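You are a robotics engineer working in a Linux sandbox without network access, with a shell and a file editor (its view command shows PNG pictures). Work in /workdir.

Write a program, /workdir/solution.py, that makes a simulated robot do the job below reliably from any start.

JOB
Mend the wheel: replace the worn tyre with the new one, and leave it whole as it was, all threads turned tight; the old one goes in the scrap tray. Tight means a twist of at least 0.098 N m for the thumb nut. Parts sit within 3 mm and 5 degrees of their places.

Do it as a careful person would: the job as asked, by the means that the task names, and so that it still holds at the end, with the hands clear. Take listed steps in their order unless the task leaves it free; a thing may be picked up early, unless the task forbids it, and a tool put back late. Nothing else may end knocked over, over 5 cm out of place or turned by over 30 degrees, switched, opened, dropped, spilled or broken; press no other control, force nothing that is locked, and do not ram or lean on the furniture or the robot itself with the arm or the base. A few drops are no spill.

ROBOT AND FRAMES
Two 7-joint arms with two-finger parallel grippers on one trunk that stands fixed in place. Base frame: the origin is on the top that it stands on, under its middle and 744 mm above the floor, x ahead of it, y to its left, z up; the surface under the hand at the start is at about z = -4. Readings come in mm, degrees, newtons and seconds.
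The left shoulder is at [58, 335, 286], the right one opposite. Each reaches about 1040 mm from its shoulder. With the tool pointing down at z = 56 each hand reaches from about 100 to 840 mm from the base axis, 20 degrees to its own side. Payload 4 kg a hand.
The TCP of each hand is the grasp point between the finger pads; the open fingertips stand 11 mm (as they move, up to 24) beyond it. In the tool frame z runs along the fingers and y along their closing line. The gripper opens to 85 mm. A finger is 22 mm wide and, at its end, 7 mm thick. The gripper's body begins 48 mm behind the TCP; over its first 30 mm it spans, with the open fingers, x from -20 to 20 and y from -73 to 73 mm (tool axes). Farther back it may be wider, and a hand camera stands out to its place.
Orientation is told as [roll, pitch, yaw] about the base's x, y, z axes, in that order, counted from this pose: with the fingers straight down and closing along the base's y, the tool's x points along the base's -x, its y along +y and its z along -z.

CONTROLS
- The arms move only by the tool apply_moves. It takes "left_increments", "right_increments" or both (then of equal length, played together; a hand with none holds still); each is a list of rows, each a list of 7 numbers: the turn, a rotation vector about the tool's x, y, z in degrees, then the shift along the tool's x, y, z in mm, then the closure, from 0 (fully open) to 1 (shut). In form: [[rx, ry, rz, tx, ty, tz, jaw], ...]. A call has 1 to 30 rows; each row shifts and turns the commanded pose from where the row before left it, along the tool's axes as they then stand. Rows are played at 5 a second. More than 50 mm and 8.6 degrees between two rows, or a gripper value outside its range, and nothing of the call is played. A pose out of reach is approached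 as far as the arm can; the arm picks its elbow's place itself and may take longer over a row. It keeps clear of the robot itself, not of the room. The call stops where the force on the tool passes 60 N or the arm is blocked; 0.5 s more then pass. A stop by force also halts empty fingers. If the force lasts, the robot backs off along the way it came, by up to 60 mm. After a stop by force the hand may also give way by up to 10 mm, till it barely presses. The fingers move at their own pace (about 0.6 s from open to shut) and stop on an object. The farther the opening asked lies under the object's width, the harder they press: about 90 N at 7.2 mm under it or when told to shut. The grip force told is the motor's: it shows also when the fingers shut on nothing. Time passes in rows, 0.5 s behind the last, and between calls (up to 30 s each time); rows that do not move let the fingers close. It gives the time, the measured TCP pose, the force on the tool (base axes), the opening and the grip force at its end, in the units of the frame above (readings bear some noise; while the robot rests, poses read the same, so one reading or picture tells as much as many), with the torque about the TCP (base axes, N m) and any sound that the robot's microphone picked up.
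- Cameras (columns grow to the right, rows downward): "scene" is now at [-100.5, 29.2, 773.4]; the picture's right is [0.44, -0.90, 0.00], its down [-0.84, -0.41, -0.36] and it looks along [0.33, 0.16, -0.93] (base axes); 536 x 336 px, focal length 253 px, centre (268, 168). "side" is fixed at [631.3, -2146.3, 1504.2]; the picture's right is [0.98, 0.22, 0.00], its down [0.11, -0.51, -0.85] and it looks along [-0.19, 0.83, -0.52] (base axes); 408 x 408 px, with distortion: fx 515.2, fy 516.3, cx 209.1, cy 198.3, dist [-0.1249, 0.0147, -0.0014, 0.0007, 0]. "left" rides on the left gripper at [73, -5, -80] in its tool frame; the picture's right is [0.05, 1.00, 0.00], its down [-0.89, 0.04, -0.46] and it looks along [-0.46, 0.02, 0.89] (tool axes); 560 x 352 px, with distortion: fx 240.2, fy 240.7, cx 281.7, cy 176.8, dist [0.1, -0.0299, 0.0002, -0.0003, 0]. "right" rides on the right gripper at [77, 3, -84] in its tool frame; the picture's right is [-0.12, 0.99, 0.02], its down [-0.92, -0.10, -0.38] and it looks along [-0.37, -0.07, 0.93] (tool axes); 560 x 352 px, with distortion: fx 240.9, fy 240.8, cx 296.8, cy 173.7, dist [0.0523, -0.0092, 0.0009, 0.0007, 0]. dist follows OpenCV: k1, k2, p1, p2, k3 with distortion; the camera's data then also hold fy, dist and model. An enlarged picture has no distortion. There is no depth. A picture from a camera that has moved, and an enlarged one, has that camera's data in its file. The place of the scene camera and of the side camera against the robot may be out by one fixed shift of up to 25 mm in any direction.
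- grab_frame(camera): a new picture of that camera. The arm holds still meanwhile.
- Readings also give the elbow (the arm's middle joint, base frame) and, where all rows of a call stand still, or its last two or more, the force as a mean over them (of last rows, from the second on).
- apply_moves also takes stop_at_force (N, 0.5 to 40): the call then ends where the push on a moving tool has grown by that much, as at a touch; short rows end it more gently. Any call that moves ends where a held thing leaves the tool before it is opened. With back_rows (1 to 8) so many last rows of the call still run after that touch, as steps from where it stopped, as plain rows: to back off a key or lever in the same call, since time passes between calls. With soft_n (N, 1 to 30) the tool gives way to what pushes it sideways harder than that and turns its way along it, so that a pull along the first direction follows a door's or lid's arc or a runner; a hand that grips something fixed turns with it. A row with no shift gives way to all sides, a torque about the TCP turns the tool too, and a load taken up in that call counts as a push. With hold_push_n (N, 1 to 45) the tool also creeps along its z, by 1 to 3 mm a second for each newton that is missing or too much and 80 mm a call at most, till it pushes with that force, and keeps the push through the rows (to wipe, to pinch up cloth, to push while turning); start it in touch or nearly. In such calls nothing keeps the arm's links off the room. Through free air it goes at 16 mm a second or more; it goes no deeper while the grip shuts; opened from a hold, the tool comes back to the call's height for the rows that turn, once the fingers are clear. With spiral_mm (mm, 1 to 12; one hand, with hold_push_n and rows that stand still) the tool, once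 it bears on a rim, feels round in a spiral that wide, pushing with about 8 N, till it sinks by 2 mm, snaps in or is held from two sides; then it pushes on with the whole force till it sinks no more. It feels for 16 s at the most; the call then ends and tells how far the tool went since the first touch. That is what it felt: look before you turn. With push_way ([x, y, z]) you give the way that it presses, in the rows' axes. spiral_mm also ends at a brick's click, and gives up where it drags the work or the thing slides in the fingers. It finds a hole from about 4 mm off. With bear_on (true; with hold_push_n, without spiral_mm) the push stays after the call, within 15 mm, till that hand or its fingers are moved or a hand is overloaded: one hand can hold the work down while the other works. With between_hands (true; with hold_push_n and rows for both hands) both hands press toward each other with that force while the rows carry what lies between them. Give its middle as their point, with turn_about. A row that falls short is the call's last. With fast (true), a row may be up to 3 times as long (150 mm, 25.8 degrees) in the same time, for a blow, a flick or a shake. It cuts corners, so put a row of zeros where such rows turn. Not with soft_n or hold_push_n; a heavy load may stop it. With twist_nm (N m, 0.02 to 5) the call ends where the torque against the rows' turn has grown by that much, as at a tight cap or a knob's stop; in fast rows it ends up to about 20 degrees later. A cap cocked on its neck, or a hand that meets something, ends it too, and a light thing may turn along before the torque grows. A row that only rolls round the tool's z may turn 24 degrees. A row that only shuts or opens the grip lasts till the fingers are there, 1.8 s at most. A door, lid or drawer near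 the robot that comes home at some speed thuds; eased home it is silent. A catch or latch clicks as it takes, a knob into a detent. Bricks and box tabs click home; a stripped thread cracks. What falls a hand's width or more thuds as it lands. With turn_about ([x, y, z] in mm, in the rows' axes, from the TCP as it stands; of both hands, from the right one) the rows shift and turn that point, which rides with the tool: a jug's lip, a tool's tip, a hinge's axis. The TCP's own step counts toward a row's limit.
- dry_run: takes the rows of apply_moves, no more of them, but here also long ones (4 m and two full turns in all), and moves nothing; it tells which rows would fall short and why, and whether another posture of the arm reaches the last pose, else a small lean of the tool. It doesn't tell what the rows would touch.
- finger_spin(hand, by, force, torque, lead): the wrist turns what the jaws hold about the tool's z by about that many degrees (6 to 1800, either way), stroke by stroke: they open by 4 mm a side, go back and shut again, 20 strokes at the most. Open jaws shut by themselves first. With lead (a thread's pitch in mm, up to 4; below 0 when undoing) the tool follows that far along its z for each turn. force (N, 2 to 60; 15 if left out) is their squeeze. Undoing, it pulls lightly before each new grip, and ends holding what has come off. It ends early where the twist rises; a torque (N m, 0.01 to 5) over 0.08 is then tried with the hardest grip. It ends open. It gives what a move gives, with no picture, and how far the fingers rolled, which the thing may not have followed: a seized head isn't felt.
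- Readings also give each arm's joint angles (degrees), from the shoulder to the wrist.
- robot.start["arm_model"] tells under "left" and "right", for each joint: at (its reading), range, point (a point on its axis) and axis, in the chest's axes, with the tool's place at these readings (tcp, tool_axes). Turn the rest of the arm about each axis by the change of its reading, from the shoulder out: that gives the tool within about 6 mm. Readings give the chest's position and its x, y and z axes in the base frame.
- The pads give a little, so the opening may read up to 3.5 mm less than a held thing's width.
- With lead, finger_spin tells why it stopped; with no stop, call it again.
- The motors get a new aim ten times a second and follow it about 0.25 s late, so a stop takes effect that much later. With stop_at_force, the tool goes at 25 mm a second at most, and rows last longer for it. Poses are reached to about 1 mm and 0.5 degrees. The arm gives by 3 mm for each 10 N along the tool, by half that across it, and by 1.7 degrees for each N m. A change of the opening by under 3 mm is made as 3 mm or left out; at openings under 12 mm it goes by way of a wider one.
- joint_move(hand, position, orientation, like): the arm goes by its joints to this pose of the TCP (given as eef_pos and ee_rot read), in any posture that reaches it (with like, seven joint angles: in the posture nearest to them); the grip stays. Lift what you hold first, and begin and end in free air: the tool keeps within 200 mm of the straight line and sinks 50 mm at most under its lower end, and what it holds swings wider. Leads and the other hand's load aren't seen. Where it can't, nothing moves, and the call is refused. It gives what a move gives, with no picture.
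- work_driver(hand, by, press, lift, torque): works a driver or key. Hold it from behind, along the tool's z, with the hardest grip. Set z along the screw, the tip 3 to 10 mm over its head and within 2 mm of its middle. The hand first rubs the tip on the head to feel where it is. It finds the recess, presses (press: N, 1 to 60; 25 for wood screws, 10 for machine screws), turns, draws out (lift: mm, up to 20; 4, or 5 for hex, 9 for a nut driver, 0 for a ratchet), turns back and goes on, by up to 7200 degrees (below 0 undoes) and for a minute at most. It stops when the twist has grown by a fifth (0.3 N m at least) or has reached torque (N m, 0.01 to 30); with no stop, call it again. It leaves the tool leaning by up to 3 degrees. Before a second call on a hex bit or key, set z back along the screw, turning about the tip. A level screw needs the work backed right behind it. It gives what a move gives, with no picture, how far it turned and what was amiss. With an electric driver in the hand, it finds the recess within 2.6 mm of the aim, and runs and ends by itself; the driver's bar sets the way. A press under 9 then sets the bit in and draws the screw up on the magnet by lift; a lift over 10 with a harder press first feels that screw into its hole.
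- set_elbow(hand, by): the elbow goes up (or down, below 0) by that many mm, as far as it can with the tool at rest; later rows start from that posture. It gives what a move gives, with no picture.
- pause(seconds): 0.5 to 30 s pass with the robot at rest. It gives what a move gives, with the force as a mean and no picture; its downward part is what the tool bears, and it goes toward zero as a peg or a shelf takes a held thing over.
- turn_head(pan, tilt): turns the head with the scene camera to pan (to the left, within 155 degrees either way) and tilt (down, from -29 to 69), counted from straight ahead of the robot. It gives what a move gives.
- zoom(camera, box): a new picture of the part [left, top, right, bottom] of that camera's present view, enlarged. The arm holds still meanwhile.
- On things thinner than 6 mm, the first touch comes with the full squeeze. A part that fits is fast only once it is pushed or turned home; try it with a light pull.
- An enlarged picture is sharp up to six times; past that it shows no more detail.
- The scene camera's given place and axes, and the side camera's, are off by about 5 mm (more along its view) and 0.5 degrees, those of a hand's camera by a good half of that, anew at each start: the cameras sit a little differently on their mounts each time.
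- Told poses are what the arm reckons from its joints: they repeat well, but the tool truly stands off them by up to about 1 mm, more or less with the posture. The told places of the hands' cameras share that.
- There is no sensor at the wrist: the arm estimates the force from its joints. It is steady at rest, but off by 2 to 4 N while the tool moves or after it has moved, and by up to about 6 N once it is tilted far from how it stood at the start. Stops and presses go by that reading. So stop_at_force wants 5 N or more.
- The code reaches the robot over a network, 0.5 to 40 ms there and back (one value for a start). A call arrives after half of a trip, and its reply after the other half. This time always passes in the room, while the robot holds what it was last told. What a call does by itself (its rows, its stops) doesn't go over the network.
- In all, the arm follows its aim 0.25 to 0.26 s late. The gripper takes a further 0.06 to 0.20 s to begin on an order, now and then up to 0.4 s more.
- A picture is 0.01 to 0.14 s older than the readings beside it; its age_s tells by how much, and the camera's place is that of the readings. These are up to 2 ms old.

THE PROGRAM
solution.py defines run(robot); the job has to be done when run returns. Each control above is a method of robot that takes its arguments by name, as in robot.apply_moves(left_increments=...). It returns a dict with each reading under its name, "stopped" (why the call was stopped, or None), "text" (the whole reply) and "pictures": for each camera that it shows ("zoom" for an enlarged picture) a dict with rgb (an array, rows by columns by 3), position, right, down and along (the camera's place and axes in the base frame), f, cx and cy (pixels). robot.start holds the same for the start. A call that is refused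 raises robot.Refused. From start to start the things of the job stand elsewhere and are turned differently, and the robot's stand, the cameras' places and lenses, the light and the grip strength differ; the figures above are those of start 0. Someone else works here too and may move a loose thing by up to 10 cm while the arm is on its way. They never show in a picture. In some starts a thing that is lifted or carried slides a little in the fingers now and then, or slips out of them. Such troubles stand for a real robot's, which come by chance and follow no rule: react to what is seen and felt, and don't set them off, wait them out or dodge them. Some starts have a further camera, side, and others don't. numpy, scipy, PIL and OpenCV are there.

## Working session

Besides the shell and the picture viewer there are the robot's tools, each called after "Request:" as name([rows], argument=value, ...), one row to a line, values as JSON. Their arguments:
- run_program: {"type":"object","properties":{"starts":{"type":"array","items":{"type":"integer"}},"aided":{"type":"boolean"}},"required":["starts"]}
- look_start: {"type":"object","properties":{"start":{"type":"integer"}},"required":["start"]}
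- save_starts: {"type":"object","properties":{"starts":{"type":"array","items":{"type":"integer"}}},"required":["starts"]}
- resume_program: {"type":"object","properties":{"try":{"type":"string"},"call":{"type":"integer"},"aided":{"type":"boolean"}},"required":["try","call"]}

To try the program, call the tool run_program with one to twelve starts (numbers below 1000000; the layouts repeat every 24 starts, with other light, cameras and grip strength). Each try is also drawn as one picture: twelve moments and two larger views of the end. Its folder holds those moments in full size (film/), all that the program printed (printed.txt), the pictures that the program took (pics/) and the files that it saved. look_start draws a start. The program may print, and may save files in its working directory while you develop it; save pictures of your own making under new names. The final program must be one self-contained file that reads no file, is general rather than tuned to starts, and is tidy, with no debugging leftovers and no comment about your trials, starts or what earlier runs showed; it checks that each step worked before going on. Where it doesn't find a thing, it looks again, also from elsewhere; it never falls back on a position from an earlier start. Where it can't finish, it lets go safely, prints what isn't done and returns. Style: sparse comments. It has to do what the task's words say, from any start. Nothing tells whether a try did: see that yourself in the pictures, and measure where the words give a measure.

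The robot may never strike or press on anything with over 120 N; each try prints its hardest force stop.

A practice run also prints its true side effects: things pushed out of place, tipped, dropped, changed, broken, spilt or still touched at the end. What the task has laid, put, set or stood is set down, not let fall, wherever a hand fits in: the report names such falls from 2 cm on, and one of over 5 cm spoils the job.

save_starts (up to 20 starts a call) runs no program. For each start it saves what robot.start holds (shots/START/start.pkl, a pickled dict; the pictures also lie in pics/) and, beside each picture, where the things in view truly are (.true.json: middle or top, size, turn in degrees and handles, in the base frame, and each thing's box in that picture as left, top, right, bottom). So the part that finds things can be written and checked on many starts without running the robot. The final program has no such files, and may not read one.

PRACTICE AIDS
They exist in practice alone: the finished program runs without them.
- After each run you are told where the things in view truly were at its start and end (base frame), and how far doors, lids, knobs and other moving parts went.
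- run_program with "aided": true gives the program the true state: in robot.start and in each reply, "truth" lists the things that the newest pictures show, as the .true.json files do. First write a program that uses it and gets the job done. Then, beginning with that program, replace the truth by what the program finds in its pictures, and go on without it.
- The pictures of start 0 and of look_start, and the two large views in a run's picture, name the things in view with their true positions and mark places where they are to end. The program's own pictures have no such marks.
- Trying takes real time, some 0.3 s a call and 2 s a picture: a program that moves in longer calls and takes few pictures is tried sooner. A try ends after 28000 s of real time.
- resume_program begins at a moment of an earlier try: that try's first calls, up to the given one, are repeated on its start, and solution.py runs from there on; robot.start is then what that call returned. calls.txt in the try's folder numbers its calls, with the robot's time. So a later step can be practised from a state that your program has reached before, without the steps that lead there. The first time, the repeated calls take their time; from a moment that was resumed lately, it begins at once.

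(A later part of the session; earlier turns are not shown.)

```bash
cd /workdir && cat src/50_arm.py
```

```text
class Arm:
    """One arm with its gripper and hand camera."""

    def __init__(self, robot, side):
        self.robot, self.side = robot, side
        self.model = robot.start["arm_model"][side]
        self.chest = np.array(robot.start["chest position"])
        self.sound = ""
        self.read(robot.start)
        self.aim, self.aim_axes, self.width = self.tcp, self.axes, min(self.opening, 85.0)
        self.lens = View(robot.start["pictures"][side])
        self.mount = Pose(self.lens.eye, self.lens.axes).within(self.tcp, self.axes)
        self.mount_error = np.zeros(6)
        self.load = self.grasp = self.lost_at = None

    def read(self, reply):
        self.reply = reply
        self.tcp = np.array(reply[self.side + "_eef_pos"])
        self.axes = Rotation.from_euler("xyz", reply[self.side + "_ee_rot"], degrees=True).as_matrix() @ TOOL_DOWN
        self.force = np.array(reply[self.side + "_contact_force"])
        self.opening = reply[self.side + "_opening"]
        self.squeeze = reply[self.side + "_gripper_force"]
        self.joints = np.array(reply[self.side + "_joint angles"])
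        self.stopped = reply["stopped"]
        if "heard: " in reply.get("text", ""):
            self.sound = reply["text"].split("heard: ")[1].split("\n")[0]
        log_reply(self)  # dev

    def call(self, control, **arguments):
        """Runs a control that moves the tool by itself."""
        self.read(getattr(self.robot, control)(hand=self.side, **arguments))
        self.aim, self.aim_axes = self.tcp, self.axes

    def lean(self):
        return np.degrees(np.arcsin(np.clip(self.aim_axes[2, 0], -1, 1)))

    def joint_points(self):
        axes, shift, points = np.eye(3), np.zeros(3), []
        for point, axis, change in zip(self.model["point"], self.model["axis"], self.joints - self.model["at"]):
            points.append(axes @ point + shift + self.chest)
            joint = turn(np.array(axis) * change)
            axes, shift = axes @ joint, shift + axes @ (point - joint @ point)
        return points

    def limbs(self):
        points = self.joint_points()
        return [Capsule(points[1], points[3], 56), Capsule(points[3], points[5], 52)]

    def bodies(self):
        camera = self.tcp + self.axes @ (self.mount.at + (5, 0, -11))
        sideways = self.axes[:, 1]
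        return self.limbs() + [
            Capsule(self.tcp - WRIST * self.axes[:, 2], self.tcp - 70 * self.axes[:, 2], 56),
            Capsule(self.tcp - 25 * self.axes[:, 2] - 35 * sideways, self.tcp - 25 * self.axes[:, 2] + 35 * sideways, 48),
            Capsule(camera - 30 * sideways, camera + 30 * sideways, 32)]

    def balls(self):
        balls = hand_balls(self.opening, self.mount.at)
        return balls if self.load is None else np.vstack([balls, load_balls(self.load, self.grasp)])

    def rows_to(self, tcp, axes, step):
        spin, shift = turn_between(self.aim_axes, axes), tcp - self.aim
        count = int(max(1, np.ceil(length(shift) / step), np.ceil(length(spin) / 8)))
        return [[*(spin / count).tolist(), *((self.aim_axes @ turn(spin * k / count)).T @ shift / count).tolist(),
                 1 - self.width / 85] for k in range(count)]

    def play(self, rows, **options):
        """Plays rows and follows the commanded pose; tells whether they all ran."""
        for first in range(0, len(rows), 30):
            part = rows[first:first + 30]
            self.read(self.robot.apply_moves(**{self.side + "_increments": part}, **options))
            begin = self.aim
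            for row in part:
                self.aim, self.aim_axes = self.aim + self.aim_axes @ row[3:6], self.aim_axes @ turn(row[:3])
            if self.stopped and "on the row's line" in self.stopped:
                way = self.aim - begin
                self.aim = begin + way * ((self.tcp - begin) @ way) / (way @ way + 1e-9)
                if length(turn_between(self.aim_axes, self.axes)) > 1.5:
                    self.aim_axes = self.axes
                return False
            if self.stopped or "out of reach" in self.reply["text"] or "hold_push_n" in options:
                self.aim, self.aim_axes = self.tcp, self.axes
                return False
        return True

    def move(self, tcp, axes=None, step=40.0, touch=None):
        """A straight move; with touch, it ends at that force. Tells whether it ran to its end."""
        options = {} if touch is None else {"stop_at_force": touch}
        done = self.play(self.rows_to(tcp, self.aim_axes if axes is None else axes, step), **options)
        self.check_load()
        if done and length(self.force) < 7 and length(self.tcp - self.aim) < 4:
            self.aim = self.aim + 0.25 * (self.tcp - self.aim)
            self.aim_axes = self.aim_axes @ turn(0.25 * turn_between(self.aim_axes, self.axes))
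        return done

    def settle(self, tcp, axes=None, within=0.45):
        """Moves, then trims until the measured pose is close to the one asked."""
        self.move(tcp, axes, step=15)
        for _ in range(4):
            error = tcp - self.tcp
            if length(error[:2]) < within and abs(error[2]) < 0.7 or length(error) > 5:
                break
            self.play(self.rows_to(self.aim + 0.8 * error, self.aim_axes, 10))
        self.check_load()

    def rise(self, by, step=25.0):
        return self.move(self.aim + by * UP, step=step)

    def jaws(self, width):
        self.width = float(np.clip(width, 0, 85))
        for _ in range(3):
            before = self.opening
            self.play([[0, 0, 0, 0, 0, 0, 1 - self.width / 85]])
            if abs(self.opening - self.width) < 3.2 or self.squeeze > 8 or abs(self.opening - before) < 0.3:
                break

    def clasp(self, width, force):
        """Shuts the fingers on a thing of that width until they press with that force; tells whether they hold it."""
        for pinch in (4.5, 8, 14):
            self.jaws(width - pinch)
            if self.squeeze > force or self.opening < width - 6:
                break
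        return self.squeeze > 8 and -4.5 < self.opening - width < 4

    def release(self, width):
        self.load = self.grasp = None
        self.jaws(width)

    def check_load(self):
        if self.load is not None and self.squeeze < 4 and self.opening < self.width + 1.5:
            self.lost_at = self.grasp.carried_by(self.tcp, self.axes).at
            kind, self.load, self.grasp = self.load.kind, None, None
            raise Lost(f"the {kind} slipped out of the fingers")

    def sweep(self, tcp, yaw, lean, begin):
        """A straight move that turns the long way, too, from the yaw it begins with."""
        start, leaning, legs = self.aim, self.lean(), int(abs(yaw - begin) // 150) + 1
        if length(tcp - start) < 0.5 and length(turn_between(self.aim_axes, pointing_down(yaw, lean))) < 0.5:
            return True
        return all(self.move(start + (tcp - start) * share,
                             pointing_down(begin + (yaw - begin) * share, leaning + (lean - leaning) * share),
                             step=40 if self.load is None else 28) for share in np.arange(1, legs + 1) / legs)

    def raise_elbow(self):
        if length(posture(self.side, self.tcp, self.axes)[1] - self.joint_points()[3]) > 75:
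            self.call("set_elbow", by=100)

    def repose(self):
        """Goes back to the plain elbow-up posture, if the joints have wandered far from it."""
        joints, _, _, room = posture(self.side, self.tcp, self.axes)
        if room > 0 and abs(joints - self.joints).max() > 45:
            angles = Rotation.from_matrix(self.axes @ TOOL_DOWN).as_euler("xyz", degrees=True)
            with suppress(self.robot.Refused):
                self.call("joint_move", position=self.tcp.tolist(), orientation=angles.tolist(), like=joints.tolist())

    def camera(self, tcp, axes):
        return Pose(self.mount.at + self.mount_error[:3], turn(self.mount_error[3:]) @ self.mount.axes).carried_by(tcp, axes)

    def remount(self, view):
        camera = self.camera(view.tcp, view.tool)
        view.eye, view.axes = camera.at, camera.axes

    def hide_fingers(self, view):
        tip, half = fingertip(self.opening), self.opening / 2
        pad = [(half - 0.5, tip + 0.5), (half + 9, tip + 0.5), (half + 15, tip - 6), (half - 0.5, tip - 38), (half + 22, tip - 38)]
        links = [(half, tip - 38), (half + 32, tip - 38), (5, -72), (78, -72)]
        for sign in (1, -1):
            for depth, section in ((11.5, pad), (21, links)):
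                corners = np.array([(x, sign * y, z) for x in (-depth, depth) for y, z in section])
                view.hide(corners @ view.tool.T + view.tcp)

    def look(self, around=None):
        """A picture from the hand; enlarged to the given points, if any."""
        picture = None
        if around is not None:
            self.lens.tcp, self.lens.tool = self.tcp, self.axes
            self.remount(self.lens)
            picture = enlarge(self.robot, self.side, self.lens, around)
        view = View(picture or self.robot.grab_frame(camera=self.side)["pictures"][self.side])
        view.tool = view.axes @ self.mount.axes.T
        view.tcp = view.eye - view.tool @ self.mount.at
        self.remount(view)
        self.hide_fingers(view)
        return view


def enlarge(robot, camera, view, points):
    """An enlarged picture that holds the points, or None where that gains nothing."""
    pixels = view.project(points)
    middle, half = (pixels.min(0) + pixels.max(0)) / 2, np.maximum(np.ptp(pixels, axis=0), 0.45 * view.size) / 2
    low, high = np.maximum(middle - half, 0), np.minimum(middle + half, view.size)
    if (high - low).min() < 20 or ((high - low) / view.size).max() > 0.85:
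        return None
    return robot.zoom(camera=camera, box=[int(v) for v in (*low, *high)])["pictures"]["zoom"]
```

```bash
cd /workdir && cat src/10_base.py src/15_dev.py src/20_view.py src/30_shapes.py
```

```text
"""Replaces the worn tyre of a rollator wheel.

The cap, nut, spacer and outer rim (with its bush and reflector) are laid on the bench, the
tyres are swapped, and the parts go back on in reverse order. Units: mm, degrees, newtons.
"""
from contextlib import suppress

import cv2
import numpy as np
from scipy import ndimage, sparse
from scipy.optimize import least_squares
from scipy.sparse.csgraph import dijkstra
from scipy.spatial.transform import Rotation

UP = np.array([0.0, 0.0, 1.0])
TOOL_DOWN = np.diag([-1.0, 1.0, -1.0])


class Stuck(Exception):
    """A step that can't be carried out."""


class Missed(Stuck):
    """A step that failed this time and may be tried again."""


class Lost(Missed):
    """The held thing has left the fingers."""


def turn(vector):
    return Rotation.from_rotvec(vector, degrees=True).as_matrix()


def turn_between(a, b):
    return Rotation.from_matrix(a.T @ b).as_rotvec(degrees=True)


def pointing_down(yaw, lean=0.0):
    """Tool axes for a yaw about the vertical and a lean about the closing line."""
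    return turn(np.multiply.outer(yaw, UP)) @ TOOL_DOWN @ turn(np.multiply.outer(lean, [0, 1, 0]))


def yaw_of(axes):
    return np.degrees(np.arctan2(-axes[0, 1], axes[1, 1]))


def wrap(angle):
    return (angle + 180) % 360 - 180


def heading(angle):
    a = np.radians(angle)
    return np.stack([np.cos(a), np.sin(a), np.zeros_like(a)], -1)


def bearing(vector):
    return np.degrees(np.arctan2(vector[..., 1], vector[..., 0]))


def length(vector):
    return np.sqrt(np.sum(np.square(vector), -1))


def at_height(point, z):
    return np.array([point[0], point[1], z], float)


def fingertip(opening):
    """How far the fingertips stand beyond the TCP."""
    return np.sqrt(57.15 ** 2 - (opening / 2 - 5.5) ** 2) - 32.8
import pickle, time, sys  # dev
_logf = None  # dev
_t0 = time.time()  # dev
def log(*a):  # dev
    global _logf  # dev
    if _logf is None: _logf = open("log.txt", "w")  # dev
    with np.printoptions(precision=1, suppress=True, linewidth=200):  # dev
        print(*[round(float(x), 2) if isinstance(x, (float, np.floating)) else x for x in a], file=_logf, flush=True)  # dev
def log_reply(arm):  # dev
    r = arm.reply  # dev
    extra = [l for l in r["text"].split("\n") if not l.startswith(("left_", "right_", "chest", "head", "t:")) and "joints allow" not in l]  # dev
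    who = "<".join(sys._getframe(k).f_code.co_name for k in (3, 4, 5) if _depth() > k)  # dev
    log("   .", _calls[0], arm.side[0], r["t"], who, arm.tcp, round(yaw_of(arm.axes)), "F", arm.force, "op", arm.opening, arm.squeeze, "q", arm.joints.round().astype(int), "off", round(length(posture(arm.side, arm.tcp, arm.axes)[1] - arm.joint_points()[3])), *[e.replace("the force on the tool changed by as much as was asked; the commanded pose now lies on the row's line, as far along as the tool got", "TOUCH") for e in extra])  # dev
def _depth():  # dev
    f, n = sys._getframe(1), 0  # dev
    while f: f, n = f.f_back, n + 1  # dev
    return n  # dev
_calls = [0]  # dev
_truth = {}  # dev
class Spy:  # dev
    def __init__(self, robot): self._r = robot; self.start = robot.start; self.Refused = robot.Refused; self.note(robot.start)  # dev
    def note(self, r):  # dev
        if r.get("pictures"): _truth.update({t["name"]: dict(t, call=_calls[0]) for t in r.get("truth") or [] if "centre" in t})  # dev
    def __getattr__(self, n):  # dev
        def f(**k):  # dev
            _calls[0] += 1  # dev
            r = getattr(self._r, n)(**k); self.note(r)  # dev
            return r  # dev
        return f  # dev
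def dump(name, **k):  # dev
    for v in list(k.values()) + list(k.get("views", [])):  # dev
        if isinstance(v, View): v.blurred = {}  # dev
    def pack(v):  # dev
        if isinstance(v, View): return ("View", dict(v.__dict__, rgb=cv2.imencode(".png", v.rgb.astype(np.uint8))[1], open=cv2.imencode(".png", v.open)[1]))  # dev
        if isinstance(v, Pose): return ("Pose", v.__dict__)  # dev
        if isinstance(v, list): return [pack(x) for x in v]  # dev
        return v  # dev
    with open(f"d{_calls[0]:04d}_{name.replace(' ', '_')}.pkl", "wb") as f: pickle.dump({a: pack(b) for a, b in k.items()}, f)  # dev
def off(thing, pose=None):  # dev
    t = _truth.get({"spacer": "axle spacer"}.get(thing.name, thing.name))  # dev
    if not t or t["call"] < _calls[0] - 1: return "-"  # dev
    p = pose or thing.pose  # dev
    c = p.place(UP * (15.5 * thing.shape.scale if thing.kind == "rim" else thing.shape.height / 2))  # dev
    return f"ERR{(c - t['centre']).round(1)} tilt {p.tilt():.1f}/{t.get('tilt')}"  # dev
def keep(what, view, thing, prior, seen):  # dev
    dump(what + "_" + thing.name, view=view, shape=thing.shape.__dict__, prior=prior, seen=seen, truth=dict(_truth))  # dev
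def flat(o, memo):  # dev
    if isinstance(o, Spy): return ("@robot",)  # dev
    if type(o).__name__ in ("Repair", "Arm", "Thing", "Shape", "Pose", "View", "Bench", "Block", "Drum"):  # dev
        if id(o) in memo: return ("@ref", id(o))  # dev
        memo.add(id(o)); d = dict(o.__dict__)  # dev
        if isinstance(o, View): d.update(rgb=o.rgb.astype(np.uint8), blurred={})  # dev
        if isinstance(o, Arm): d.update(reply=None)  # dev
        return ("@obj", id(o), type(o).__name__, {k: flat(v, memo) for k, v in d.items()})  # dev
    if isinstance(o, (list, set)): return ("@" + type(o).__name__, [flat(v, memo) for v in o])  # dev
    return o  # dev
def unflat(o, memo, robot):  # dev
    if not (isinstance(o, tuple) and o and isinstance(o[0], str) and o[0][0] == "@"): return o  # dev
    if o[0] == "@robot": return robot  # dev
    if o[0] == "@ref": return memo[o[1]]  # dev
    if o[0] != "@obj": return (list if o[0] == "@list" else set)(unflat(v, memo, robot) for v in o[1])  # dev
    x = memo[o[1]] = object.__new__(globals()[o[2]])  # dev
    x.__dict__.update({k: unflat(v, memo, robot) for k, v in o[3].items()})  # dev
    if o[2] == "View": x.rgb = x.rgb.astype(np.float32)  # dev
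    return x  # dev
def save_state(repair, k):  # dev
    import gzip  # dev
    with gzip.open(f"state{k:02d}.pkl.gz", "wb", 1) as f: pickle.dump((k, _calls[0], flat(repair, set())), f)  # dev
def load_state(robot, path=None):  # dev
    import gzip, base64  # dev
    k, _calls[0], o = pickle.loads(gzip.decompress(open(path, "rb").read() if path else base64.b64decode(RESUME)))  # dev
    repair = unflat(o, {}, robot)  # dev
    return repair, repair.steps()[k:]  # dev


class View:
    """A picture with its camera; a hand's picture also knows where the fingers are."""

    def __init__(self, picture):
        self.rgb = np.asarray(picture["rgb"], np.float32)
        self.eye = np.array(picture["position"], float)
        self.axes = np.column_stack([picture[k] for k in ("right", "down", "along")])
        self.focal = np.array([picture["f"], picture.get("fy", picture["f"])])
        self.middle = np.array([picture["cx"], picture["cy"]]) - 0.5
        self.dist = picture.get("dist")
        self.size = np.array(self.rgb.shape[1::-1])
        self.open = np.ones(self.rgb.shape[:2], np.uint8)
        self.tcp = self.tool = None
        self.blurred = {}

    def project(self, points):
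        local = (points - self.eye) @ self.axes
        flat = local[..., :2] / np.maximum(local[..., 2:], 1e-3)
        if self.dist is not None:
            k1, k2, p1, p2, k3 = self.dist
            x, y = np.clip(flat[..., 0], -2, 2), np.clip(flat[..., 1], -2, 2)
            r2 = np.minimum(x * x + y * y, 2.2)
            skew = np.stack([2 * p1 * x * y + p2 * (r2 + 2 * x * x),
                             p1 * (r2 + 2 * y * y) + 2 * p2 * x * y], -1)
            flat = flat * (1 + r2 * (k1 + r2 * (k2 + r2 * k3)))[..., None] + skew
        return np.clip(flat * self.focal + self.middle, -9000, 9000)

    def shows(self, pixels):
        return self.sample(pixels, self.open.astype(np.float32), cv2.BORDER_CONSTANT) > 0.99

    def sample(self, pixels, image=None, border=cv2.BORDER_REPLICATE):
        image = self.rgb if image is None else image
        flat = np.asarray(pixels, np.float32).reshape(-1, 2)
        padded = np.resize(flat, (len(flat) // 512 + 1, 512, 2))
        values = cv2.remap(image, padded, None, cv2.INTER_LINEAR, borderMode=border)
        return values.reshape(-1, *image.shape[2:])[:len(flat)].reshape(pixels.shape[:-1] + image.shape[2:])

    def tones(self, blur):
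        if blur not in self.blurred:
            self.blurred[blur] = np.log(cv2.GaussianBlur(self.rgb, (0, 0), blur) + 60)
        return self.blurred[blur]

    def hide(self, corners):
        """Marks the outline of a convex body as blocked."""
        corners = corners[(corners - self.eye) @ self.axes[:, 2] > 10]
        if len(corners) > 2:
            cv2.fillConvexPoly(self.open, cv2.convexHull(self.project(corners).astype(np.int32)), 0)

    def pixel_size(self, point):
        return max((point - self.eye) @ self.axes[:, 2], 1.0) / self.focal[0]


# Per kind: edge circles (radius, height) and solids (inner radius, outer radius, foot, top).
PROFILES = {
    "cap": ([(10, 0), (10, 11.7), (7, 14.8), (4.3, 0)], [(0, 10, 0, 11.7), (0, 7, 11.7, 14.8)]),
    "nut": ([(17.1, 0.8), (16.2, 10.8), (4.3, 10.7)], [(4.3, 17, 0, 10), (4.3, 16.2, 10, 10.8)]),
    "spacer": ([(13, 0.3), (13, 7.9), (4.3, 7.8)], [(4.3, 13, 0, 7.9)]),
    "rim": ([(56.7, 15), (17.7, 38.8), (4.5, 38.8)], [(0, 56.7, 0, 15), (0, 26, 15, 27), (4.5, 17.7, 27, 38.8)]),
    "tyre": ([(73.6, 24.4), (50.3, 25.6)], [(50.3, 75.8, 5, 20), (50.3, 73.6, 0, 24.4), (50.3, 70, 0, 25.6)]),
    "wheel": ([(56.7, 30), (10, 86.2), (7, 89.3)],
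              [(0, 56.7, 0, 30), (0, 26.5, 30, 42), (0, 18.5, 42, 76), (0, 10, 76, 86.2), (0, 7, 86.2, 89.3)]),
}
# The evenly coloured ring that each shows from above: inner radius, outer radius, height.
FACES = {"cap": (0, 10, 8), "nut": (6, 17, 8), "spacer": (6, 13, 6), "rim": (30, 56, 15),
         "tyre": (52, 73, 24), "wheel": (30, 56, 30)}
# Heights over the face of the inner rim that bears the tyre.
SEATS = {"tyre": 0.0, "rim": 15.0, "spacer": 54.0, "nut": 62.7, "cap": 74.4}
BENCH, HUB_TOP, THREAD_START, AXLE_TIP, CAP_TOP = -33.7, 10.7, 69.8, 82.0, 89.3
TRAY_HALF, TRAY_HEIGHT, TRAY_FLOOR = 99.3, 25.0, 4.0
USUAL_SCALE = 0.96


class Shape:
    """The edges and the bulk of a thing, about the middle of its foot."""

    def __init__(self, kind, scale, dots=None):
        self.kind, self.scale = kind, scale
        points, tangents = [], []
        if kind == "tray":
            self.solids = np.zeros((0, 4))
            self.radius, self.height = TRAY_HALF * scale * 1.36, TRAY_HEIGHT * scale
            self.face = np.array([0, TRAY_HALF, TRAY_HEIGHT / 2]) * scale
            for side in np.arange(4) * 90.0:
                along = heading(side + 90)
                for offset in np.linspace(-80, 80, 24):
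                    points.append([heading(side) * TRAY_HALF + along * offset + UP * (TRAY_HEIGHT - 1)])
                    tangents.append([along])
        else:
            rings, solids = PROFILES[kind]
            self.solids = np.array(solids, float) * scale
            self.radius, self.height = self.solids[:, 1].max(), self.solids[:, 3].max()
            self.face = np.array(FACES[kind]) * scale
            circles = [(UP * z, r, int(20 + 10 * np.sqrt(r))) for r, z in rings]
            if dots is not None:
                circles += [(heading(dots + 60.0 * k) * 38.96 + UP * rings[0][1], 7.47, 20) for k in range(6)]
            for centre, r, count in circles:
                angles = np.arange(count) * 360.0 / count
                points.append(centre + r * heading(angles))
                tangents.append(heading(angles + 90))
        self.points, self.tangents = np.vstack(points) * scale, np.vstack(tangents)

    def hull(self):
        ring = heading(np.arange(0.0, 360, 15 if self.radius > 30 else 45))
        return np.vstack([r * ring + z * UP for _, r, *ends in self.solids for z in ends])

    def unshadowed(self, eye):
        """Which edge points an eye (in the thing's frame) sees past the thing itself."""
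        rays = eye - self.points
        rays /= length(rays)[:, None]
        steps = np.geomspace(0.5, 2.5 * max(self.radius, self.height), 40)
        spots = self.points[:, None] + rays[:, None] * steps[:, None]
        r, z = length(spots[..., :2]), spots[..., 2]
        blocked = np.zeros(len(rays), bool)
        for inner, outer, foot, top in self.solids:
            blocked |= ((r > inner + 0.2) & (r < outer - 0.2) & (z > foot) & (z < top - 0.1)).any(1)
        return ~blocked


class Pose:
    """Where a thing is; support is the share of its visible edges that a picture bears out."""

    def __init__(self, at, axes=None, support=0.0):
        self.at = np.array(at, float)
        self.axes = np.eye(3) if axes is None else axes
        self.support = support

    def moved(self, step):
        return Pose(self.at + step[:3], turn(step[3:]) @ self.axes)

    def place(self, points):
        return points @ self.axes.T + self.at

    def within(self, at, axes):
        return Pose(axes.T @ (self.at - at), axes.T @ self.axes, self.support)

    def carried_by(self, at, axes):
        return Pose(at + axes @ self.at, axes @ self.axes, self.support)

    def tilt(self):
        return np.degrees(np.arccos(np.clip(self.axes[2, 2], -1, 1)))


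def outline(view, shape, pose):
    """The visible edge points (thing's frame), with their pixels and normals."""
    seen = shape.unshadowed(pose.axes.T @ (view.eye - pose.at))
    pixels = view.project(pose.place(shape.points))
    along = view.project(pose.place(shape.points + 0.1 * shape.tangents)) - pixels
    normals = along[:, ::-1] * [1, -1] / (length(along)[:, None] + 1e-9)
    keep = seen & view.shows(pixels)
    return shape.points[keep], pixels[keep], normals[keep], seen.sum()


def nearest_edges(view, pixels, normals, reach):
    """Offsets along the normals to the best nearby edge, and whether there is one."""
    offsets = np.arange(-reach - 1, reach + 1.1, 0.5)
    tones = view.sample(pixels[:, None] + offsets[:, None] * normals[:, None], view.tones(0.9))
    slope = length(tones[:, 2:] - tones[:, :-2])
    peak = (slope[:, 1:-1] >= slope[:, :-2]) & (slope[:, 1:-1] >= slope[:, 2:])
    merit = peak * np.sqrt(slope[:, 1:-1]) * np.exp(-0.5 * (offsets[2:-2] / reach) ** 2)
    rows, k = np.arange(len(pixels)), merit.argmax(1) + 1
    a, b, c = slope[rows, k - 1], slope[rows, k], slope[rows, k + 1]
    found = peak[rows, k - 1] & (b > 0.022)
    return offsets[k + 1] + 0.25 * np.clip((a - c) / (a - 2 * b + c - 1e-9), -1, 1), found


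def refine(view, shape, pose, freedom, reaches=(5, 3, 2, 1.5)):
    """Fits the pose to the picture's edges; the rows of freedom are the likely ways to be off."""
    state = np.zeros(len(freedom))
    for reach in reaches:
        points, pixels, normals, _ = outline(view, shape, pose.moved(state @ freedom))
        if len(points) < 12:
            return Pose(pose.at, pose.axes)
        offsets, found = nearest_edges(view, pixels, normals, reach)
        slopes = np.column_stack([
            np.sum((view.project(pose.moved(state @ freedom + 0.01 * row).place(points)) - pixels) * normals, 1)
            for row in freedom]) / 0.01
        step = np.zeros(len(freedom))
        for spread in (reach, reach / 2, reach / 3, reach / 4):
            weights = found / (1 + ((offsets - slopes @ step) / spread) ** 2) ** 2
            step = np.linalg.solve(slopes.T @ (slopes * weights[:, None]) + 2 * np.eye(len(step)),
                                   slopes.T @ (weights * offsets) - 2 * state)
        state = state + step
    pose = pose.moved(state @ freedom)
    points, pixels, normals, total = outline(view, shape, pose)
    if len(points) >= 12:
        offsets, found = nearest_edges(view, pixels, normals, 3)
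        close = abs(offsets) < max(1.0, 0.3 / view.pixel_size(pose.at))
        pose.support = np.sum(found & close) / max(len(points), 0.45 * total)
    return pose


def fit(view, shape, pose, freedom, tries=1500):
    """Searches the poses that freedom allows, and refines the most promising ones."""
    points, pixels, normals, _ = outline(view, shape, pose)
    if len(points) < 12:
        return Pose(pose.at, pose.axes)
    steps = np.random.default_rng(0).normal(size=(tries, len(freedom))) @ freedom
    steps *= np.linspace(0, 1, tries)[:, None] ** 0.5
    spots = np.einsum("nij,kj->nki", turn(steps[:, 3:]), points @ pose.axes.T) + pose.at + steps[:, None, :3]
    pixels, tones = view.project(spots), view.tones(1.5)

    def change(way):
        return length(view.sample(pixels + 2 * way, tones) - view.sample(pixels - 2 * way, tones))

    merit = np.tanh(np.maximum(change(normals) - 1.5 * change(normals[:, ::-1] * [1, -1]), 0) / 0.15).mean(1)
    starts = steps[[0, *np.argsort(-merit)[:5]]]
    return max((refine(view, shape, pose.moved(step), freedom) for step in starts), key=lambda p: p.support)


def sight(view, shape, pose, freedom, tries=1500):
    """A fit that keeps to the given height if it nearly can, as a picture tells distance least well."""
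    ray = (pose.at - view.eye) / length(pose.at - view.eye)
    seen = fit(view, shape, pose, np.vstack([freedom, [*(2 * ray), 0, 0, 0]]), tries)
    seen.at = seen.at - ray * np.clip((seen.at[2] - pose.at[2]) / ray[2], -4.5, 4.5)
    return seen


def freedoms(x, y, z, about_x=0.0, about_y=0.0, about_z=0.0, axes=np.eye(3), lever=np.zeros(3)):
    """Shifts along the axes and turns about them; lever leads from the pivot to the thing."""
    rows = np.diag([x, y, z, about_x, about_y, about_z]).astype(float) @ np.kron(np.eye(2), axes.T)
    rows[:, :3] += np.cross(np.radians(rows[:, 3:]), lever)
    return rows[length(rows) > 0]


def dot_phase(view, pose, shape):
    """The bearing of the rim's six dots."""
    angles = np.arange(0.0, 360, 2)
    face = PROFILES[shape.kind][0][0][1]
    pixels = view.project(pose.place((38.96 * heading(angles) + UP * face) * shape.scale))
    facing = abs(wrap(angles - bearing(pose.axes.T @ (view.eye - pose.at)))) < 120
    keep = view.shows(pixels) & facing
    light = view.sample(pixels)[:, 1]
    return np.degrees(np.angle(np.sum((keep * (np.median(light) - light)) * np.exp(6j * np.radians(angles))))) / 6
```

```bash
cd /workdir && cat src/35_finding.py src/40_bodies.py
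```

```text
def grid(centre, reach, step):
    line = np.arange(-round(reach / step), round(reach / step) + 1) * step
    return centre + np.stack(np.broadcast_arrays(line[:, None], line, 0.0), -1)


def ramp(values, low, high):
    return np.clip((values - low) / (high - low), 0, 1)


def colours(view, points):
    """Lightness, warmth and redness at the points, and whether the picture shows them."""
    pixels = view.project(points)
    red, green, blue = np.moveaxis(np.log(np.exp(view.sample(pixels, view.tones(0.9))) - 48), -1, 0)
    steep = view.eye[2] - points[..., 2] > 0.45 * length(view.eye - points)
    return np.stack([green, red - blue, red - green], -1), view.shows(pixels) & steep


def paints(view, points):
    """How grey and how red the points look against the bench's wood, and whether they are shown."""
    colour, shown = colours(view, points)
    _, warmth, redness = np.moveaxis(colour - view.wood, -1, 0)
    red = ramp(redness - 0.3 * np.maximum(warmth, 0), 0.08, 0.2)
    return ramp(-warmth / view.wood_warmth, 0.25, 0.6) * (1 - red), red, shown


def share(values, shown, mask, least=0.4):
    """The mean of the values under a mask that slides over them."""
    mask = mask.astype(np.float32) / mask.sum()
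    total, seen = (cv2.filter2D(np.float32(v), -1, mask, borderType=cv2.BORDER_CONSTANT) for v in (values * shown, shown))
    return total / np.maximum(seen, least)


def peaks(score, least, spread, count):
    found = np.argwhere((score == ndimage.maximum_filter(score, int(spread))) & (score > least))
    return sorted(map(tuple, found), key=lambda cell: -score[cell])[:count]


def find_wheel(view):
    """The whole wheel: a white disc between a dark tyre and an orange middle."""
    points = grid(55 * UP, 900, 4)
    colour, shown = colours(view, points)
    blue = colour @ [1, -1, 1]
    r = length(grid(0, 76, 4))
    middle, disc, tyre = (share(blue, shown, (r >= a) & (r < b), 0.01) for a, b in ((0, 22), (30, 52), (58, 70)))
    score = (disc - np.maximum(middle, tyre)) * (share(1, shown, r < 70, 1) > 0.7)
    shape, poses = Shape("wheel", USUAL_SCALE), []
    for cell in peaks(score, 0.12, 25, 3):
        poses.append(fit(view, shape, Pose(points[cell] - 29 * UP), freedoms(3, 3, 0), 200))
        poses[-1].support *= score[cell]
    return max(poses, key=lambda pose: pose.support, default=None)


def find(view, shape, near, reach):
    """The poses at which a picture shows such a thing lying level with a given point."""
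    step = max(shape.radius / 16, reach / 500)
    points = grid(near + shape.face[2] * UP, reach + 2 * shape.radius, step)
    grey, red, shown = paints(view, points)
    paint = red if shape.kind in ("cap", "tray") else grey
    r = length(grid(0, 1.9 * shape.radius, step))
    inner, outer, _ = shape.face
    margin = 0.12 * shape.radius + 5
    around = (r > shape.radius + margin) & (r < shape.radius + 2 * margin) | (r < inner - 20)
    score = share(paint, shown, (r >= inner) & (r < outer)) - 0.8 * share(paint, shown, around, 0.01)
    seen, poses = share(1, shown, r < shape.radius, 1), []
    for cell in peaks(score, 0.3, 1.5 * shape.radius / step, 4):
        slack = 2 + 0.07 * shape.radius
        ways = freedoms(slack, slack, 1.5, about_z=12 * (shape.kind == "tray"))
        pose = max((fit(view, shape, Pose(at_height(points[cell], near[2]), turn(yaw * UP)), ways, 500)
                    for yaw in ((0, 30, 60) if shape.kind == "tray" else (0,))), key=lambda pose: pose.support)
        if pose.support > 0.55:
            poses.append(Pose(pose.at, pose.axes, (pose.support + score[cell]) / 2 * (0.7 + 0.3 * seen[cell])))
    return poses


def edge_maps(view, spread):
    """For eight directions in the picture, the strength of nearby edges that run that way."""
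    dy, dx = np.gradient(view.tones(1.5), axis=(0, 1))
    doubled = -np.sum((dx + 1j * dy) ** 2, -1)
    strength = np.tanh(np.sqrt(abs(doubled)) / 0.03)
    maps = [np.float32(strength * ramp(np.cos(np.angle(doubled) - k * np.pi / 4), 0.4, 0.9)) for k in range(8)]
    return np.array([cv2.blur(cv2.dilate(m, np.ones((spread, spread))), (spread, spread)) - 0.5 * cv2.blur(np.float32(strength), (21, 21))
                     for m in maps])


def find_fallen(view, shape, near, reach, ground):
    """Poses at any tilt for a thing near a point; ground gives the height of what bears it."""
    rng, large = np.random.default_rng(0), shape.radius > 30
    maps = np.where(view.open, edge_maps(view, 7 if large else 3), 0.15)
    maps = np.pad(maps, ((0, 0), (1, 1), (1, 1)))
    some = slice(None, None, len(shape.points) // 36)
    tilts = {"cap": (0, 0, 0, 90, 90, 90, 90, 90, 180), "tyre": (0,), "rim": (0,)}.get(shape.kind, (0, 0, 90))
    tried = []
    for _ in range(24):
        angles = rng.choice(tilts, 4000) + rng.choice((0, 8, 22), 4000) * rng.normal(size=4000)
        axes = turn(heading(rng.uniform(0, 360, 4000)) * angles[:, None]).transpose(0, 2, 1)
        at = at_height(near, 0) + heading(rng.uniform(0, 360, (4000, 1))) * reach * rng.random((4000, 1, 1)) ** 0.7
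        hull = at + shape.hull() @ axes
        at[:, 0, 2] = (ground(hull) - hull[..., 2]).max(1)
        pixels = view.project(at + shape.points[some] @ axes)
        ways = bearing(view.project(at + (shape.points + shape.tangents)[some] @ axes) - pixels)
        x, y = np.moveaxis(np.clip(pixels + 1.5, 0, view.size + 1).astype(int), -1, 0)
        tried += zip(maps[np.round(ways / 22.5).astype(int) % 8, y, x].mean(1), at[:, 0], axes.transpose(0, 2, 1))
    starts, slack = [], 1.5 + 0.05 * shape.radius
    for _, at, axes in sorted(tried, key=lambda entry: -entry[0])[:1500]:
        if len(starts) < 20 and all(length(at - pose.at) > 4 * slack or axes[:, 2] @ pose.axes[:, 2] < 0.9 for pose in starts):
            starts.append(Pose(at, axes))
    poses = [fit(view, shape, pose, freedoms(slack, slack, slack, 7, 7, axes=pose.axes), 500) for pose in starts]
    return [pose for pose in poses if pose.support > 0.55]


class Bench:
    """The bench top as a map: its edges, its bare wood, and what else stands on it."""

    STEP = 6.0

    def __init__(self, view, wheel):
        self.lay_out(wheel, wheel[2] + BENCH * USUAL_SCALE)
        self.inside = self.bare = abs(length(self.cells - wheel) - 150) < 50
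        self.warmth = 1.0
        self.tint(view)
        white, shown = colours(view, wheel + 29 * UP + 49 * heading(np.arange(0.0, 360, 5)))
        self.warmth = max(view.wood[1] - np.percentile(white[shown, 1], 30), 0.25)
        self.normals = self.offsets = None

    def lay_out(self, middle, z):
        self.middle, self.z = middle, z
        self.cells = grid(at_height(middle, z), 1000, self.STEP)

    def tint(self, view):
        """Notes the wood's colour in a picture, as each has a cast of its own."""
        colour, shown = colours(view, self.cells[self.bare])
        if shown.sum() < 30:
            colour, shown = colours(view, self.cells[self.inside])
        colour = colour[shown] if shown.any() else colour
        colour = colour[::len(colour) // 400 + 1]
        alike = length(colour[:, None, 1:] - colour[:, 1:]) < 0.07
        wooden = (colour[:, 1] > 0.15) & (colour[:, 2] < 0.85 * colour[:, 1])
        view.wood = np.median(colour[alike[np.argmax(alike.sum(1) * (0.2 + wooden))]], 0)
        view.wood_warmth = self.warmth
        return view

    def woods(self, view):
        grey, red, shown = paints(view, self.cells)
        return (np.maximum(grey, red) < 0.5) & shown, shown

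    def borders(self, view):
        """Where the wood ends in a picture: places, outward bearings and weights."""
        colour, shown = colours(view, self.cells)
        smooth = cv2.GaussianBlur((colour - view.wood) * [1, 2, 4], (0, 0), 1.3)
        wood = ramp(np.hypot(smooth[..., 1] / self.warmth, 3 * (smooth[..., 2] - 0.9 * smooth[..., 1])), 0.75, 0.35)
        dx, dy = np.gradient(smooth, axis=(0, 1))
        cells = np.argwhere((length(np.hypot(dx, dy)) > 0.015) & ndimage.binary_erosion(shown, iterations=3))
        ways = np.degrees(np.angle(np.sum((dx + 1j * dy)[tuple(cells.T)] ** 2, -1))) / 2
        cells, ways = np.vstack([cells, cells]), np.hstack([ways, ways + 180])
        hop = np.round(2.6 * heading(ways)[:, :2]).astype(int)
        before, beyond = tuple((cells - hop).T), tuple((cells + hop).T)
        weights = wood[before] * (1 - 0.5 * wood[beyond]) * ramp(length(smooth[before] - smooth[beyond]), 0.06, 0.2)
        return np.column_stack([self.cells[tuple(cells.T)] - self.middle, ways, weights])[weights > 0]

    def trace(self, views):
        """Finds the rectangle that the innermost straight borders of the wood form."""
        borders = np.vstack([self.borders(view) for view in views])
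        offsets = np.arange(0, 1000, self.STEP)
        feet = np.array([*SHOULDERS.values(), np.zeros(3)]) - self.middle

        def votes(angle):
            alike = borders[abs(wrap(borders[:, 3] - angle)) < 12]
            counts = np.histogram(alike[:, :3] @ heading(angle), np.append(offsets, 1e3) - 3, weights=alike[:, 4])[0]
            counts = ndimage.gaussian_filter1d(counts, 1) - ndimage.gaussian_filter1d(counts, 6)
            possible = offsets > max((feet @ heading(angle)).max() - 25, 50)
            inner = np.maximum.accumulate(np.append(np.zeros(5), (counts * possible)[:-5]))
            return np.where(possible, counts - 0.8 * inner, -1e6), counts.max()

        def pair(angle, low, high):
            (ahead, a), (behind, b), span = votes(angle), votes(angle + 180), offsets[:, None] + offsets
            total = np.where((span > low) & (span < high), ahead[:, None] + behind, -1e6)
            i, j = np.unravel_index(total.argmax(), total.shape)
            return total[i, j] + a + b, offsets[i], offsets[j]

        fits = [(angle, pair(angle, 690, 790), pair(angle + 90, 1250, 1400)) for angle in np.arange(0.0, 180)]
        angle, across, along = max(fits, key=lambda entry: entry[1][0] + entry[2][0])
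        self.normals = heading(angle + np.array([0.0, 180, 90, 270]))
        self.offsets = np.array(across[1:] + along[1:]) + self.normals @ self.middle
        self.inside = self.margin(self.cells) > 0
        self.bare = self.inside & np.any([self.woods(view)[0] for view in views], 0)

    def margin(self, points):
        return (self.offsets - points @ self.normals.T).min(-1)

    def fixtures(self, views, known):
        """Tall prisms over whatever stands on the bench besides the known bodies, and the wall behind it."""
        wood, other, red = (np.zeros_like(self.inside) for _ in range(3))
        for view in views:
            whole, view.open = view.open, view.open.copy()
            for body in known:
                view.hide(body.corners)
            bare, shown = self.woods(view)
            wood, other, red = wood | bare, other | shown, red | shown & (paints(view, self.cells)[1] > 0.5)
            view.open = whole
        taken = other & ~wood & (self.margin(self.cells) > 25)
        taken = ndimage.binary_closing(taken, iterations=2)
        taken = ndimage.binary_opening(taken, length(grid(0, 5, 1)) < 5) | ndimage.binary_opening(taken & red, iterations=3)
        labels, count = ndimage.label(taken)
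        hulls = []
        for label in 1 + np.argsort(-np.bincount(labels.ravel(), minlength=count + 1)[1:]):
            blob = ndimage.binary_dilation(labels == label, iterations=6, mask=other & ~wood & self.inside)
            hull = cv2.approxPolyDP(cv2.convexHull(np.float32(self.cells[blob][:, :2])), 4, True)[:, 0]
            hulls.append(np.column_stack([hull, np.full(len(hull), self.z)]))
        back = np.argmin((self.offsets - self.normals @ hulls[0].mean(0))[:2]) if hulls else 0
        blocks = [prism(hull, None if k else -self.normals[back]) for k, hull in enumerate(hulls)]
        return blocks, Block([self.normals[back] * (self.offsets[back] - 15)], [-self.normals[back]])


def prism(foot, facing=None):
    """A tall body over an outline; with facing, it leans back from that side as the leaflet does."""
    sides = np.roll(foot, -1, 0) - foot
    normals, top = heading(bearing(sides) - 90), foot + 300 * UP
    slopes = [UP]
    if facing is not None:
        front = normals[np.argmax(length(sides) * (normals @ facing > 0.8))]
        top = top - np.maximum(160 - (foot @ front).max() + foot @ front, 0)[:, None] * front
        slopes.append((300 * front + 160 * UP) / 340)
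    return Block(np.vstack([foot, top]), np.vstack([normals, heading(np.arange(0.0, 360, 30)), slopes]))


BALL = np.array([(x, y, z) for x in (-1, 0, 1) for y in (-1, 0, 1) for z in (-1, 0, 1) if x or y or z], float)
BALL /= length(BALL)[:, None] * 0.95


class Capsule:
    def __init__(self, a, b, radius):
        self.a, self.b, self.radius = np.array(a, float), np.array(b, float), radius
        self.corners = np.vstack([self.a + radius * BALL, self.b + radius * BALL])

    def distance(self, points):
        along, offset = self.b - self.a, points - self.a
        share = np.clip(offset @ along / (along @ along + 1e-9), 0, 1)
        return length(offset - share[..., None] * along) - self.radius


class Drum:
    """An upright cylinder from the bench up, hollow if it has a bore."""

    def __init__(self, at, radius, top, bore=0.0):
        self.at, self.radius, self.top, self.bore = np.array(at[:2], float), radius, top, bore or -np.inf
        ring = radius * heading(np.arange(0.0, 360, 20))
        self.corners = np.vstack([ring + at_height(at, 0), ring + at_height(at, top)])

    def distance(self, points):
        r = length(points[..., :2] - self.at)
        out, over = np.maximum(r - self.radius, self.bore - r), points[..., 2] - self.top
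        return np.where((out > 0) & (over > 0), np.hypot(out, over), np.maximum(out, over))


class Block:
    """A convex body, given by its corners and the outward normals of its faces."""

    def __init__(self, corners, normals):
        self.corners, self.normals = np.array(corners, float), np.array(normals, float)
        self.offsets = (self.corners @ self.normals.T).max(0)

    def distance(self, points):
        return (points @ self.normals.T - self.offsets).max(-1)


SHOULDERS = {"left": np.array([60.0, 330, 286]), "right": np.array([60.0, -330, 286])}
UPPER_ARM, FOREARM, WRIST = 420.8, 314.3, 309.5
MAST = [Drum((0, 0), 68, 16), Drum((0, 0), 60, 72), Drum((0, 0), 46, 135),
        Capsule((62, 0, 143), (-85, 0, 143), 33), Capsule((-75, 0, 135), (-85, 0, 135), 44),
        Capsule((0, 0, 160), (-130, 0, 590), 28)]
HEAD = [Capsule((-130, 0, 590), (-160, 0, 690), 28), Capsule((-160, 0, 720), (-140, 0, 800), 70)]
COLUMNS = [body for s in SHOULDERS.values()
           for body in (Drum(s, 68, 10), Drum(s, 52, 290), Capsule(s, s, 64),
                        Capsule(at_height(s, 20) - (25, 0, 0), at_height(s, 90) - (25, 0, 0), 42))]


def posture(side, tcp, axes):
    """The elbow-up posture for tool poses: joint angles, elbow, wrist and the room left to the limits."""
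    shoulder = SHOULDERS[side]
    wrist = tcp - WRIST * axes[..., 2]
    offset = wrist - shoulder
    span = length(offset)
    d = np.clip(span, 120, UPPER_ARM + FOREARM - 0.1)
    bend = np.arccos((d * d - UPPER_ARM ** 2 - FOREARM ** 2) / (2 * UPPER_ARM * FOREARM))
    lift = np.arccos(offset[..., 2] / span) - np.arccos((UPPER_ARM ** 2 + d * d - FOREARM ** 2) / (2 * UPPER_ARM * d))
    swing = bearing(offset)
    out, across = heading(swing), heading(swing + 90)
    elbow = shoulder + UPPER_ARM * (np.sin(lift)[..., None] * out + np.cos(lift)[..., None] * UP)
    forward = np.sin(lift + bend)[..., None] * out + np.cos(lift + bend)[..., None] * UP
    hand = np.stack([np.cross(across, forward), across, forward], -2) @ (axes * [-1, -1, 1])
    twist = np.degrees(np.arctan2(hand[..., 1, 2], hand[..., 0, 2]))
    flex = np.degrees(np.arccos(np.clip(hand[..., 2, 2], -1, 1)))
    roll = np.degrees(np.arctan2(hand[..., 2, 1], -hand[..., 2, 0]))
    sign = 1 if side == "left" else -1
    joints = np.stack([-sign * swing, np.degrees(lift), 0 * swing, np.degrees(bend),
                       sign * twist, flex, sign * roll], -1)
    room = np.min([span - 243, 732 - span, length(offset[..., :2]) - 150, 2 * (160 - abs(swing)),
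                   2 * (168 - abs(roll)), 2 * (116 - flex), 75 - abs(twist),
                   np.maximum(4 * (np.degrees(lift) - 3), 6)], 0)
    return joints, elbow, wrist, room


def hand_balls(opening, camera):
    """Spheres (x, y, z, radius) in the tool frame that cover the hand and its camera."""
    tip, half = fingertip(opening), opening / 2
    balls = [(0, 0, -88, 40), (0, 0, -135, 44), (0, 0, -185, 44), (0, 0, -245, 44), (0, 0, -305, 52), (48, 0, -120, 24)]
    for sign in (1, -1):
        balls += [(0, sign * (half + 5), tip - 12, 12), (0, sign * (half + 12), tip - 38, 17),
                  (0, sign * (0.5 * half + 32), -45, 21), (0, sign * 50, -75, 23), (50, sign * 22, -165, 28),
                  (camera[0] + 5, camera[1] + sign * 12, camera[2] - 11, 21),
                  (camera[0] + 5, camera[1] + sign * 34, camera[2] - 11, 21)]
    return np.array(balls, float)


def load_balls(shape, grasp):
    """Spheres in the tool frame that cover a held thing."""
    r = min(shape.radius, 14.0)
    ring = (shape.radius - r) * heading(np.arange(0.0, 360, 20 if shape.radius > 30 else 360)) + UP * min(r, shape.height / 2)
    return np.column_stack([grasp.place(ring), np.full(len(ring), r)])


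class Space:
    """Tells where an arm, with its hand and load, has room, and finds ways through it.

    A state is (x, y, z, yaw, lean) of the tool.
    """

    STEP, TURN = 28.0, 18.0

    def __init__(self, side, balls, bodies, limb_bodies):
        self.side, self.balls, self.bodies, self.limb_bodies = side, balls, bodies, limb_bodies
        self.excuses = []

    def gaps(self, tcp, axes):
        """For each pose, the room to the arm's limits and then to each body; 60 stands for plenty."""
        tcp = np.atleast_2d(tcp)
        axes = np.broadcast_to(axes, (max(len(tcp), axes.size // 9), 3, 3))
        tcp = np.broadcast_to(tcp, (len(axes), 3))
        gaps = np.full((1 + len(self.bodies) + len(self.limb_bodies), len(tcp)), 60.0, np.float32)
        _, elbow, wrist, gaps[0] = posture(self.side, tcp, axes)
        live = np.flatnonzero(gaps[0] > -40)
        elbow, wrist = elbow[live, None], wrist[live, None]
        centres = tcp[live, None] + self.balls[:, :3] @ axes[live].transpose(0, 2, 1)
        limbs = np.concatenate([elbow + (SHOULDERS[self.side] - elbow) * np.linspace(0, 0.6, 5)[:, None],
                                elbow + (wrist - elbow) * np.linspace(0.2, 0.8, 4)[:, None]], 1)
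        rows = iter(gaps[1:])
        for bodies, points, radii in ((self.bodies, centres, self.balls[:, 3]), (self.limb_bodies, limbs, 50)):
            middle = (points.min(1) + points.max(1)) / 2
            extent = (length(points - middle[:, None]) + radii).max(1) + 45
            for body, row in zip(bodies, rows):
                near = body.distance(middle) < extent
                row[live[near]] = (body.distance(points[near]) - radii).min(1)
        for place, allowance in self.excuses:
            gaps += allowance * ramp(length(tcp - place), 260, 60)
        return gaps

    def room(self, tcp, axes):
        return self.gaps(tcp, axes).min(0)

    def excuse(self, tcp, axes):
        """Accepts how near a pose is to things, so that a way out of it can be found."""
        self.excuses.append((tcp, np.maximum(9 - self.gaps(tcp, axes), 0)))

    def state_room(self, states):
        return self.room(states[:, :3], pointing_down(states[:, 3], states[:, 4]))

    def path_room(self, path):
        lines = [np.linspace(a, b, int(abs((b - a) / [8, 8, 12, 5, 4]).max()) + 2) for a, b in zip(path, path[1:])]
        return self.state_room(np.vstack(lines)).min()

    def route(self, start, goal, levels):
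        """States that lead to the goal by way of one or more of the levels, or None."""
        ends = np.array([start, goal], float)
        ends[:, 3] = np.unwrap(ends[:, 3], period=360)
        ample, leans = min(20, self.state_room(ends).min() - 3), np.unique(ends[:, 4])
        paths = []
        for z in levels:
            for lean in leans:
                paths.append(ends[[0, 0, 1, 1]])
                paths[-1][1:3, 2::2] = z, lean
                if self.path_room(paths[-1]) >= ample:
                    return paths[-1]
        for heights, leans in ((levels[:3], leans), (levels, np.union1d(leans, [0]))):
            states = self.search(ends, np.unique(heights), leans)
            paths += [] if states is None else [self.straighten(states)]
            best = max(paths, key=self.path_room)
            if self.path_room(best) >= min(ample, 8):
                return best
        return best if self.path_room(best) > 1 else None

    def straighten(self, states):
        rooms, kept = self.state_room(states), [0]
        while kept[-1] < len(states) - 1:
            i = kept[-1]
            kept.append(next((j for j in range(len(states) - 1, i, -1)
                              if self.path_room(states[[i, j]]) >= min(30, rooms[i:j + 1].min() - 1)), i + 1))
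        return states[kept]

    def search(self, ends, heights, leans, least=3.0):
        """The cheapest chain of grid states between two states; the less room, the dearer."""
        x, y, _ = SHOULDERS[self.side]
        states = np.stack(np.meshgrid(np.arange(x - 500, x + 830, self.STEP), np.arange(y - 830, y + 830, self.STEP),
                                      heights, np.arange(0, 360, self.TURN), leans, indexing="ij"), -1)
        index = np.arange(states.size // 5, dtype=np.int32).reshape(states.shape[:-1])
        states = np.vstack([states.reshape(-1, 5), ends])
        rooms = np.full(len(states), -np.inf)
        places = states[index[..., 0, 0], :3]
        open_air = np.min([body.distance(places + 90 * UP) for body in self.bodies], 0) > 0
        wanted = np.append(index[open_air & (abs(length(places[..., :2] - (x, y)) - 460) < 390)], [-2, -1])
        for part in np.array_split(wanted, len(wanted) // 5000 + 1):
            rooms[part] = self.state_room(states[part])
        free, toll = rooms >= least, 1 + (40 / (np.clip(rooms - least, 0, 60) + 5)) ** 2
        moves = [(i - 1, j - 1, 0, k - 1, 0) for i, j, k in np.ndindex(3, 3, 3)][14:] + [(0, 0, 1, 0, 0), (0, 0, 0, 0, 1)]
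        here = np.flatnonzero(free[:-2])
        links = []
        for there in [np.roll(index, move, range(5)).ravel()[here] for move in moves] + [0 * here + index.size + k for k in (0, 1)]:
            gap = states[here] - states[there]
            level = np.hypot(length(gap[:, :2]) / self.STEP, wrap(gap[:, 3]) / self.TURN)
            tiers = np.searchsorted(heights, states[here, 2]) - np.searchsorted(heights, states[there, 2])
            keep = free[there] & (level < 1.9) & (abs(tiers) <= (there < index.size))
            cost = (level + abs(gap[:, 2]) / self.STEP + abs(gap[:, 4]) / 6 + 0.01) * (toll[here] + toll[there])
            links.append((cost[keep], here[keep], there[keep]))
        cost, here, there = map(np.concatenate, zip(*links))
        graph = sparse.csr_matrix((cost, (here, there)), shape=(len(states),) * 2)
        cost, before = dijkstra(graph, directed=False, indices=index.size + 1, return_predecessors=True)
        if not np.isfinite(cost[index.size]):
            return None
        chain = [index.size]
        while chain[-1] != index.size + 1:
            chain.append(before[chain[-1]])
        states = states[chain]
        states[:, 3] = np.unwrap(states[:, 3], period=360)
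        return states
```

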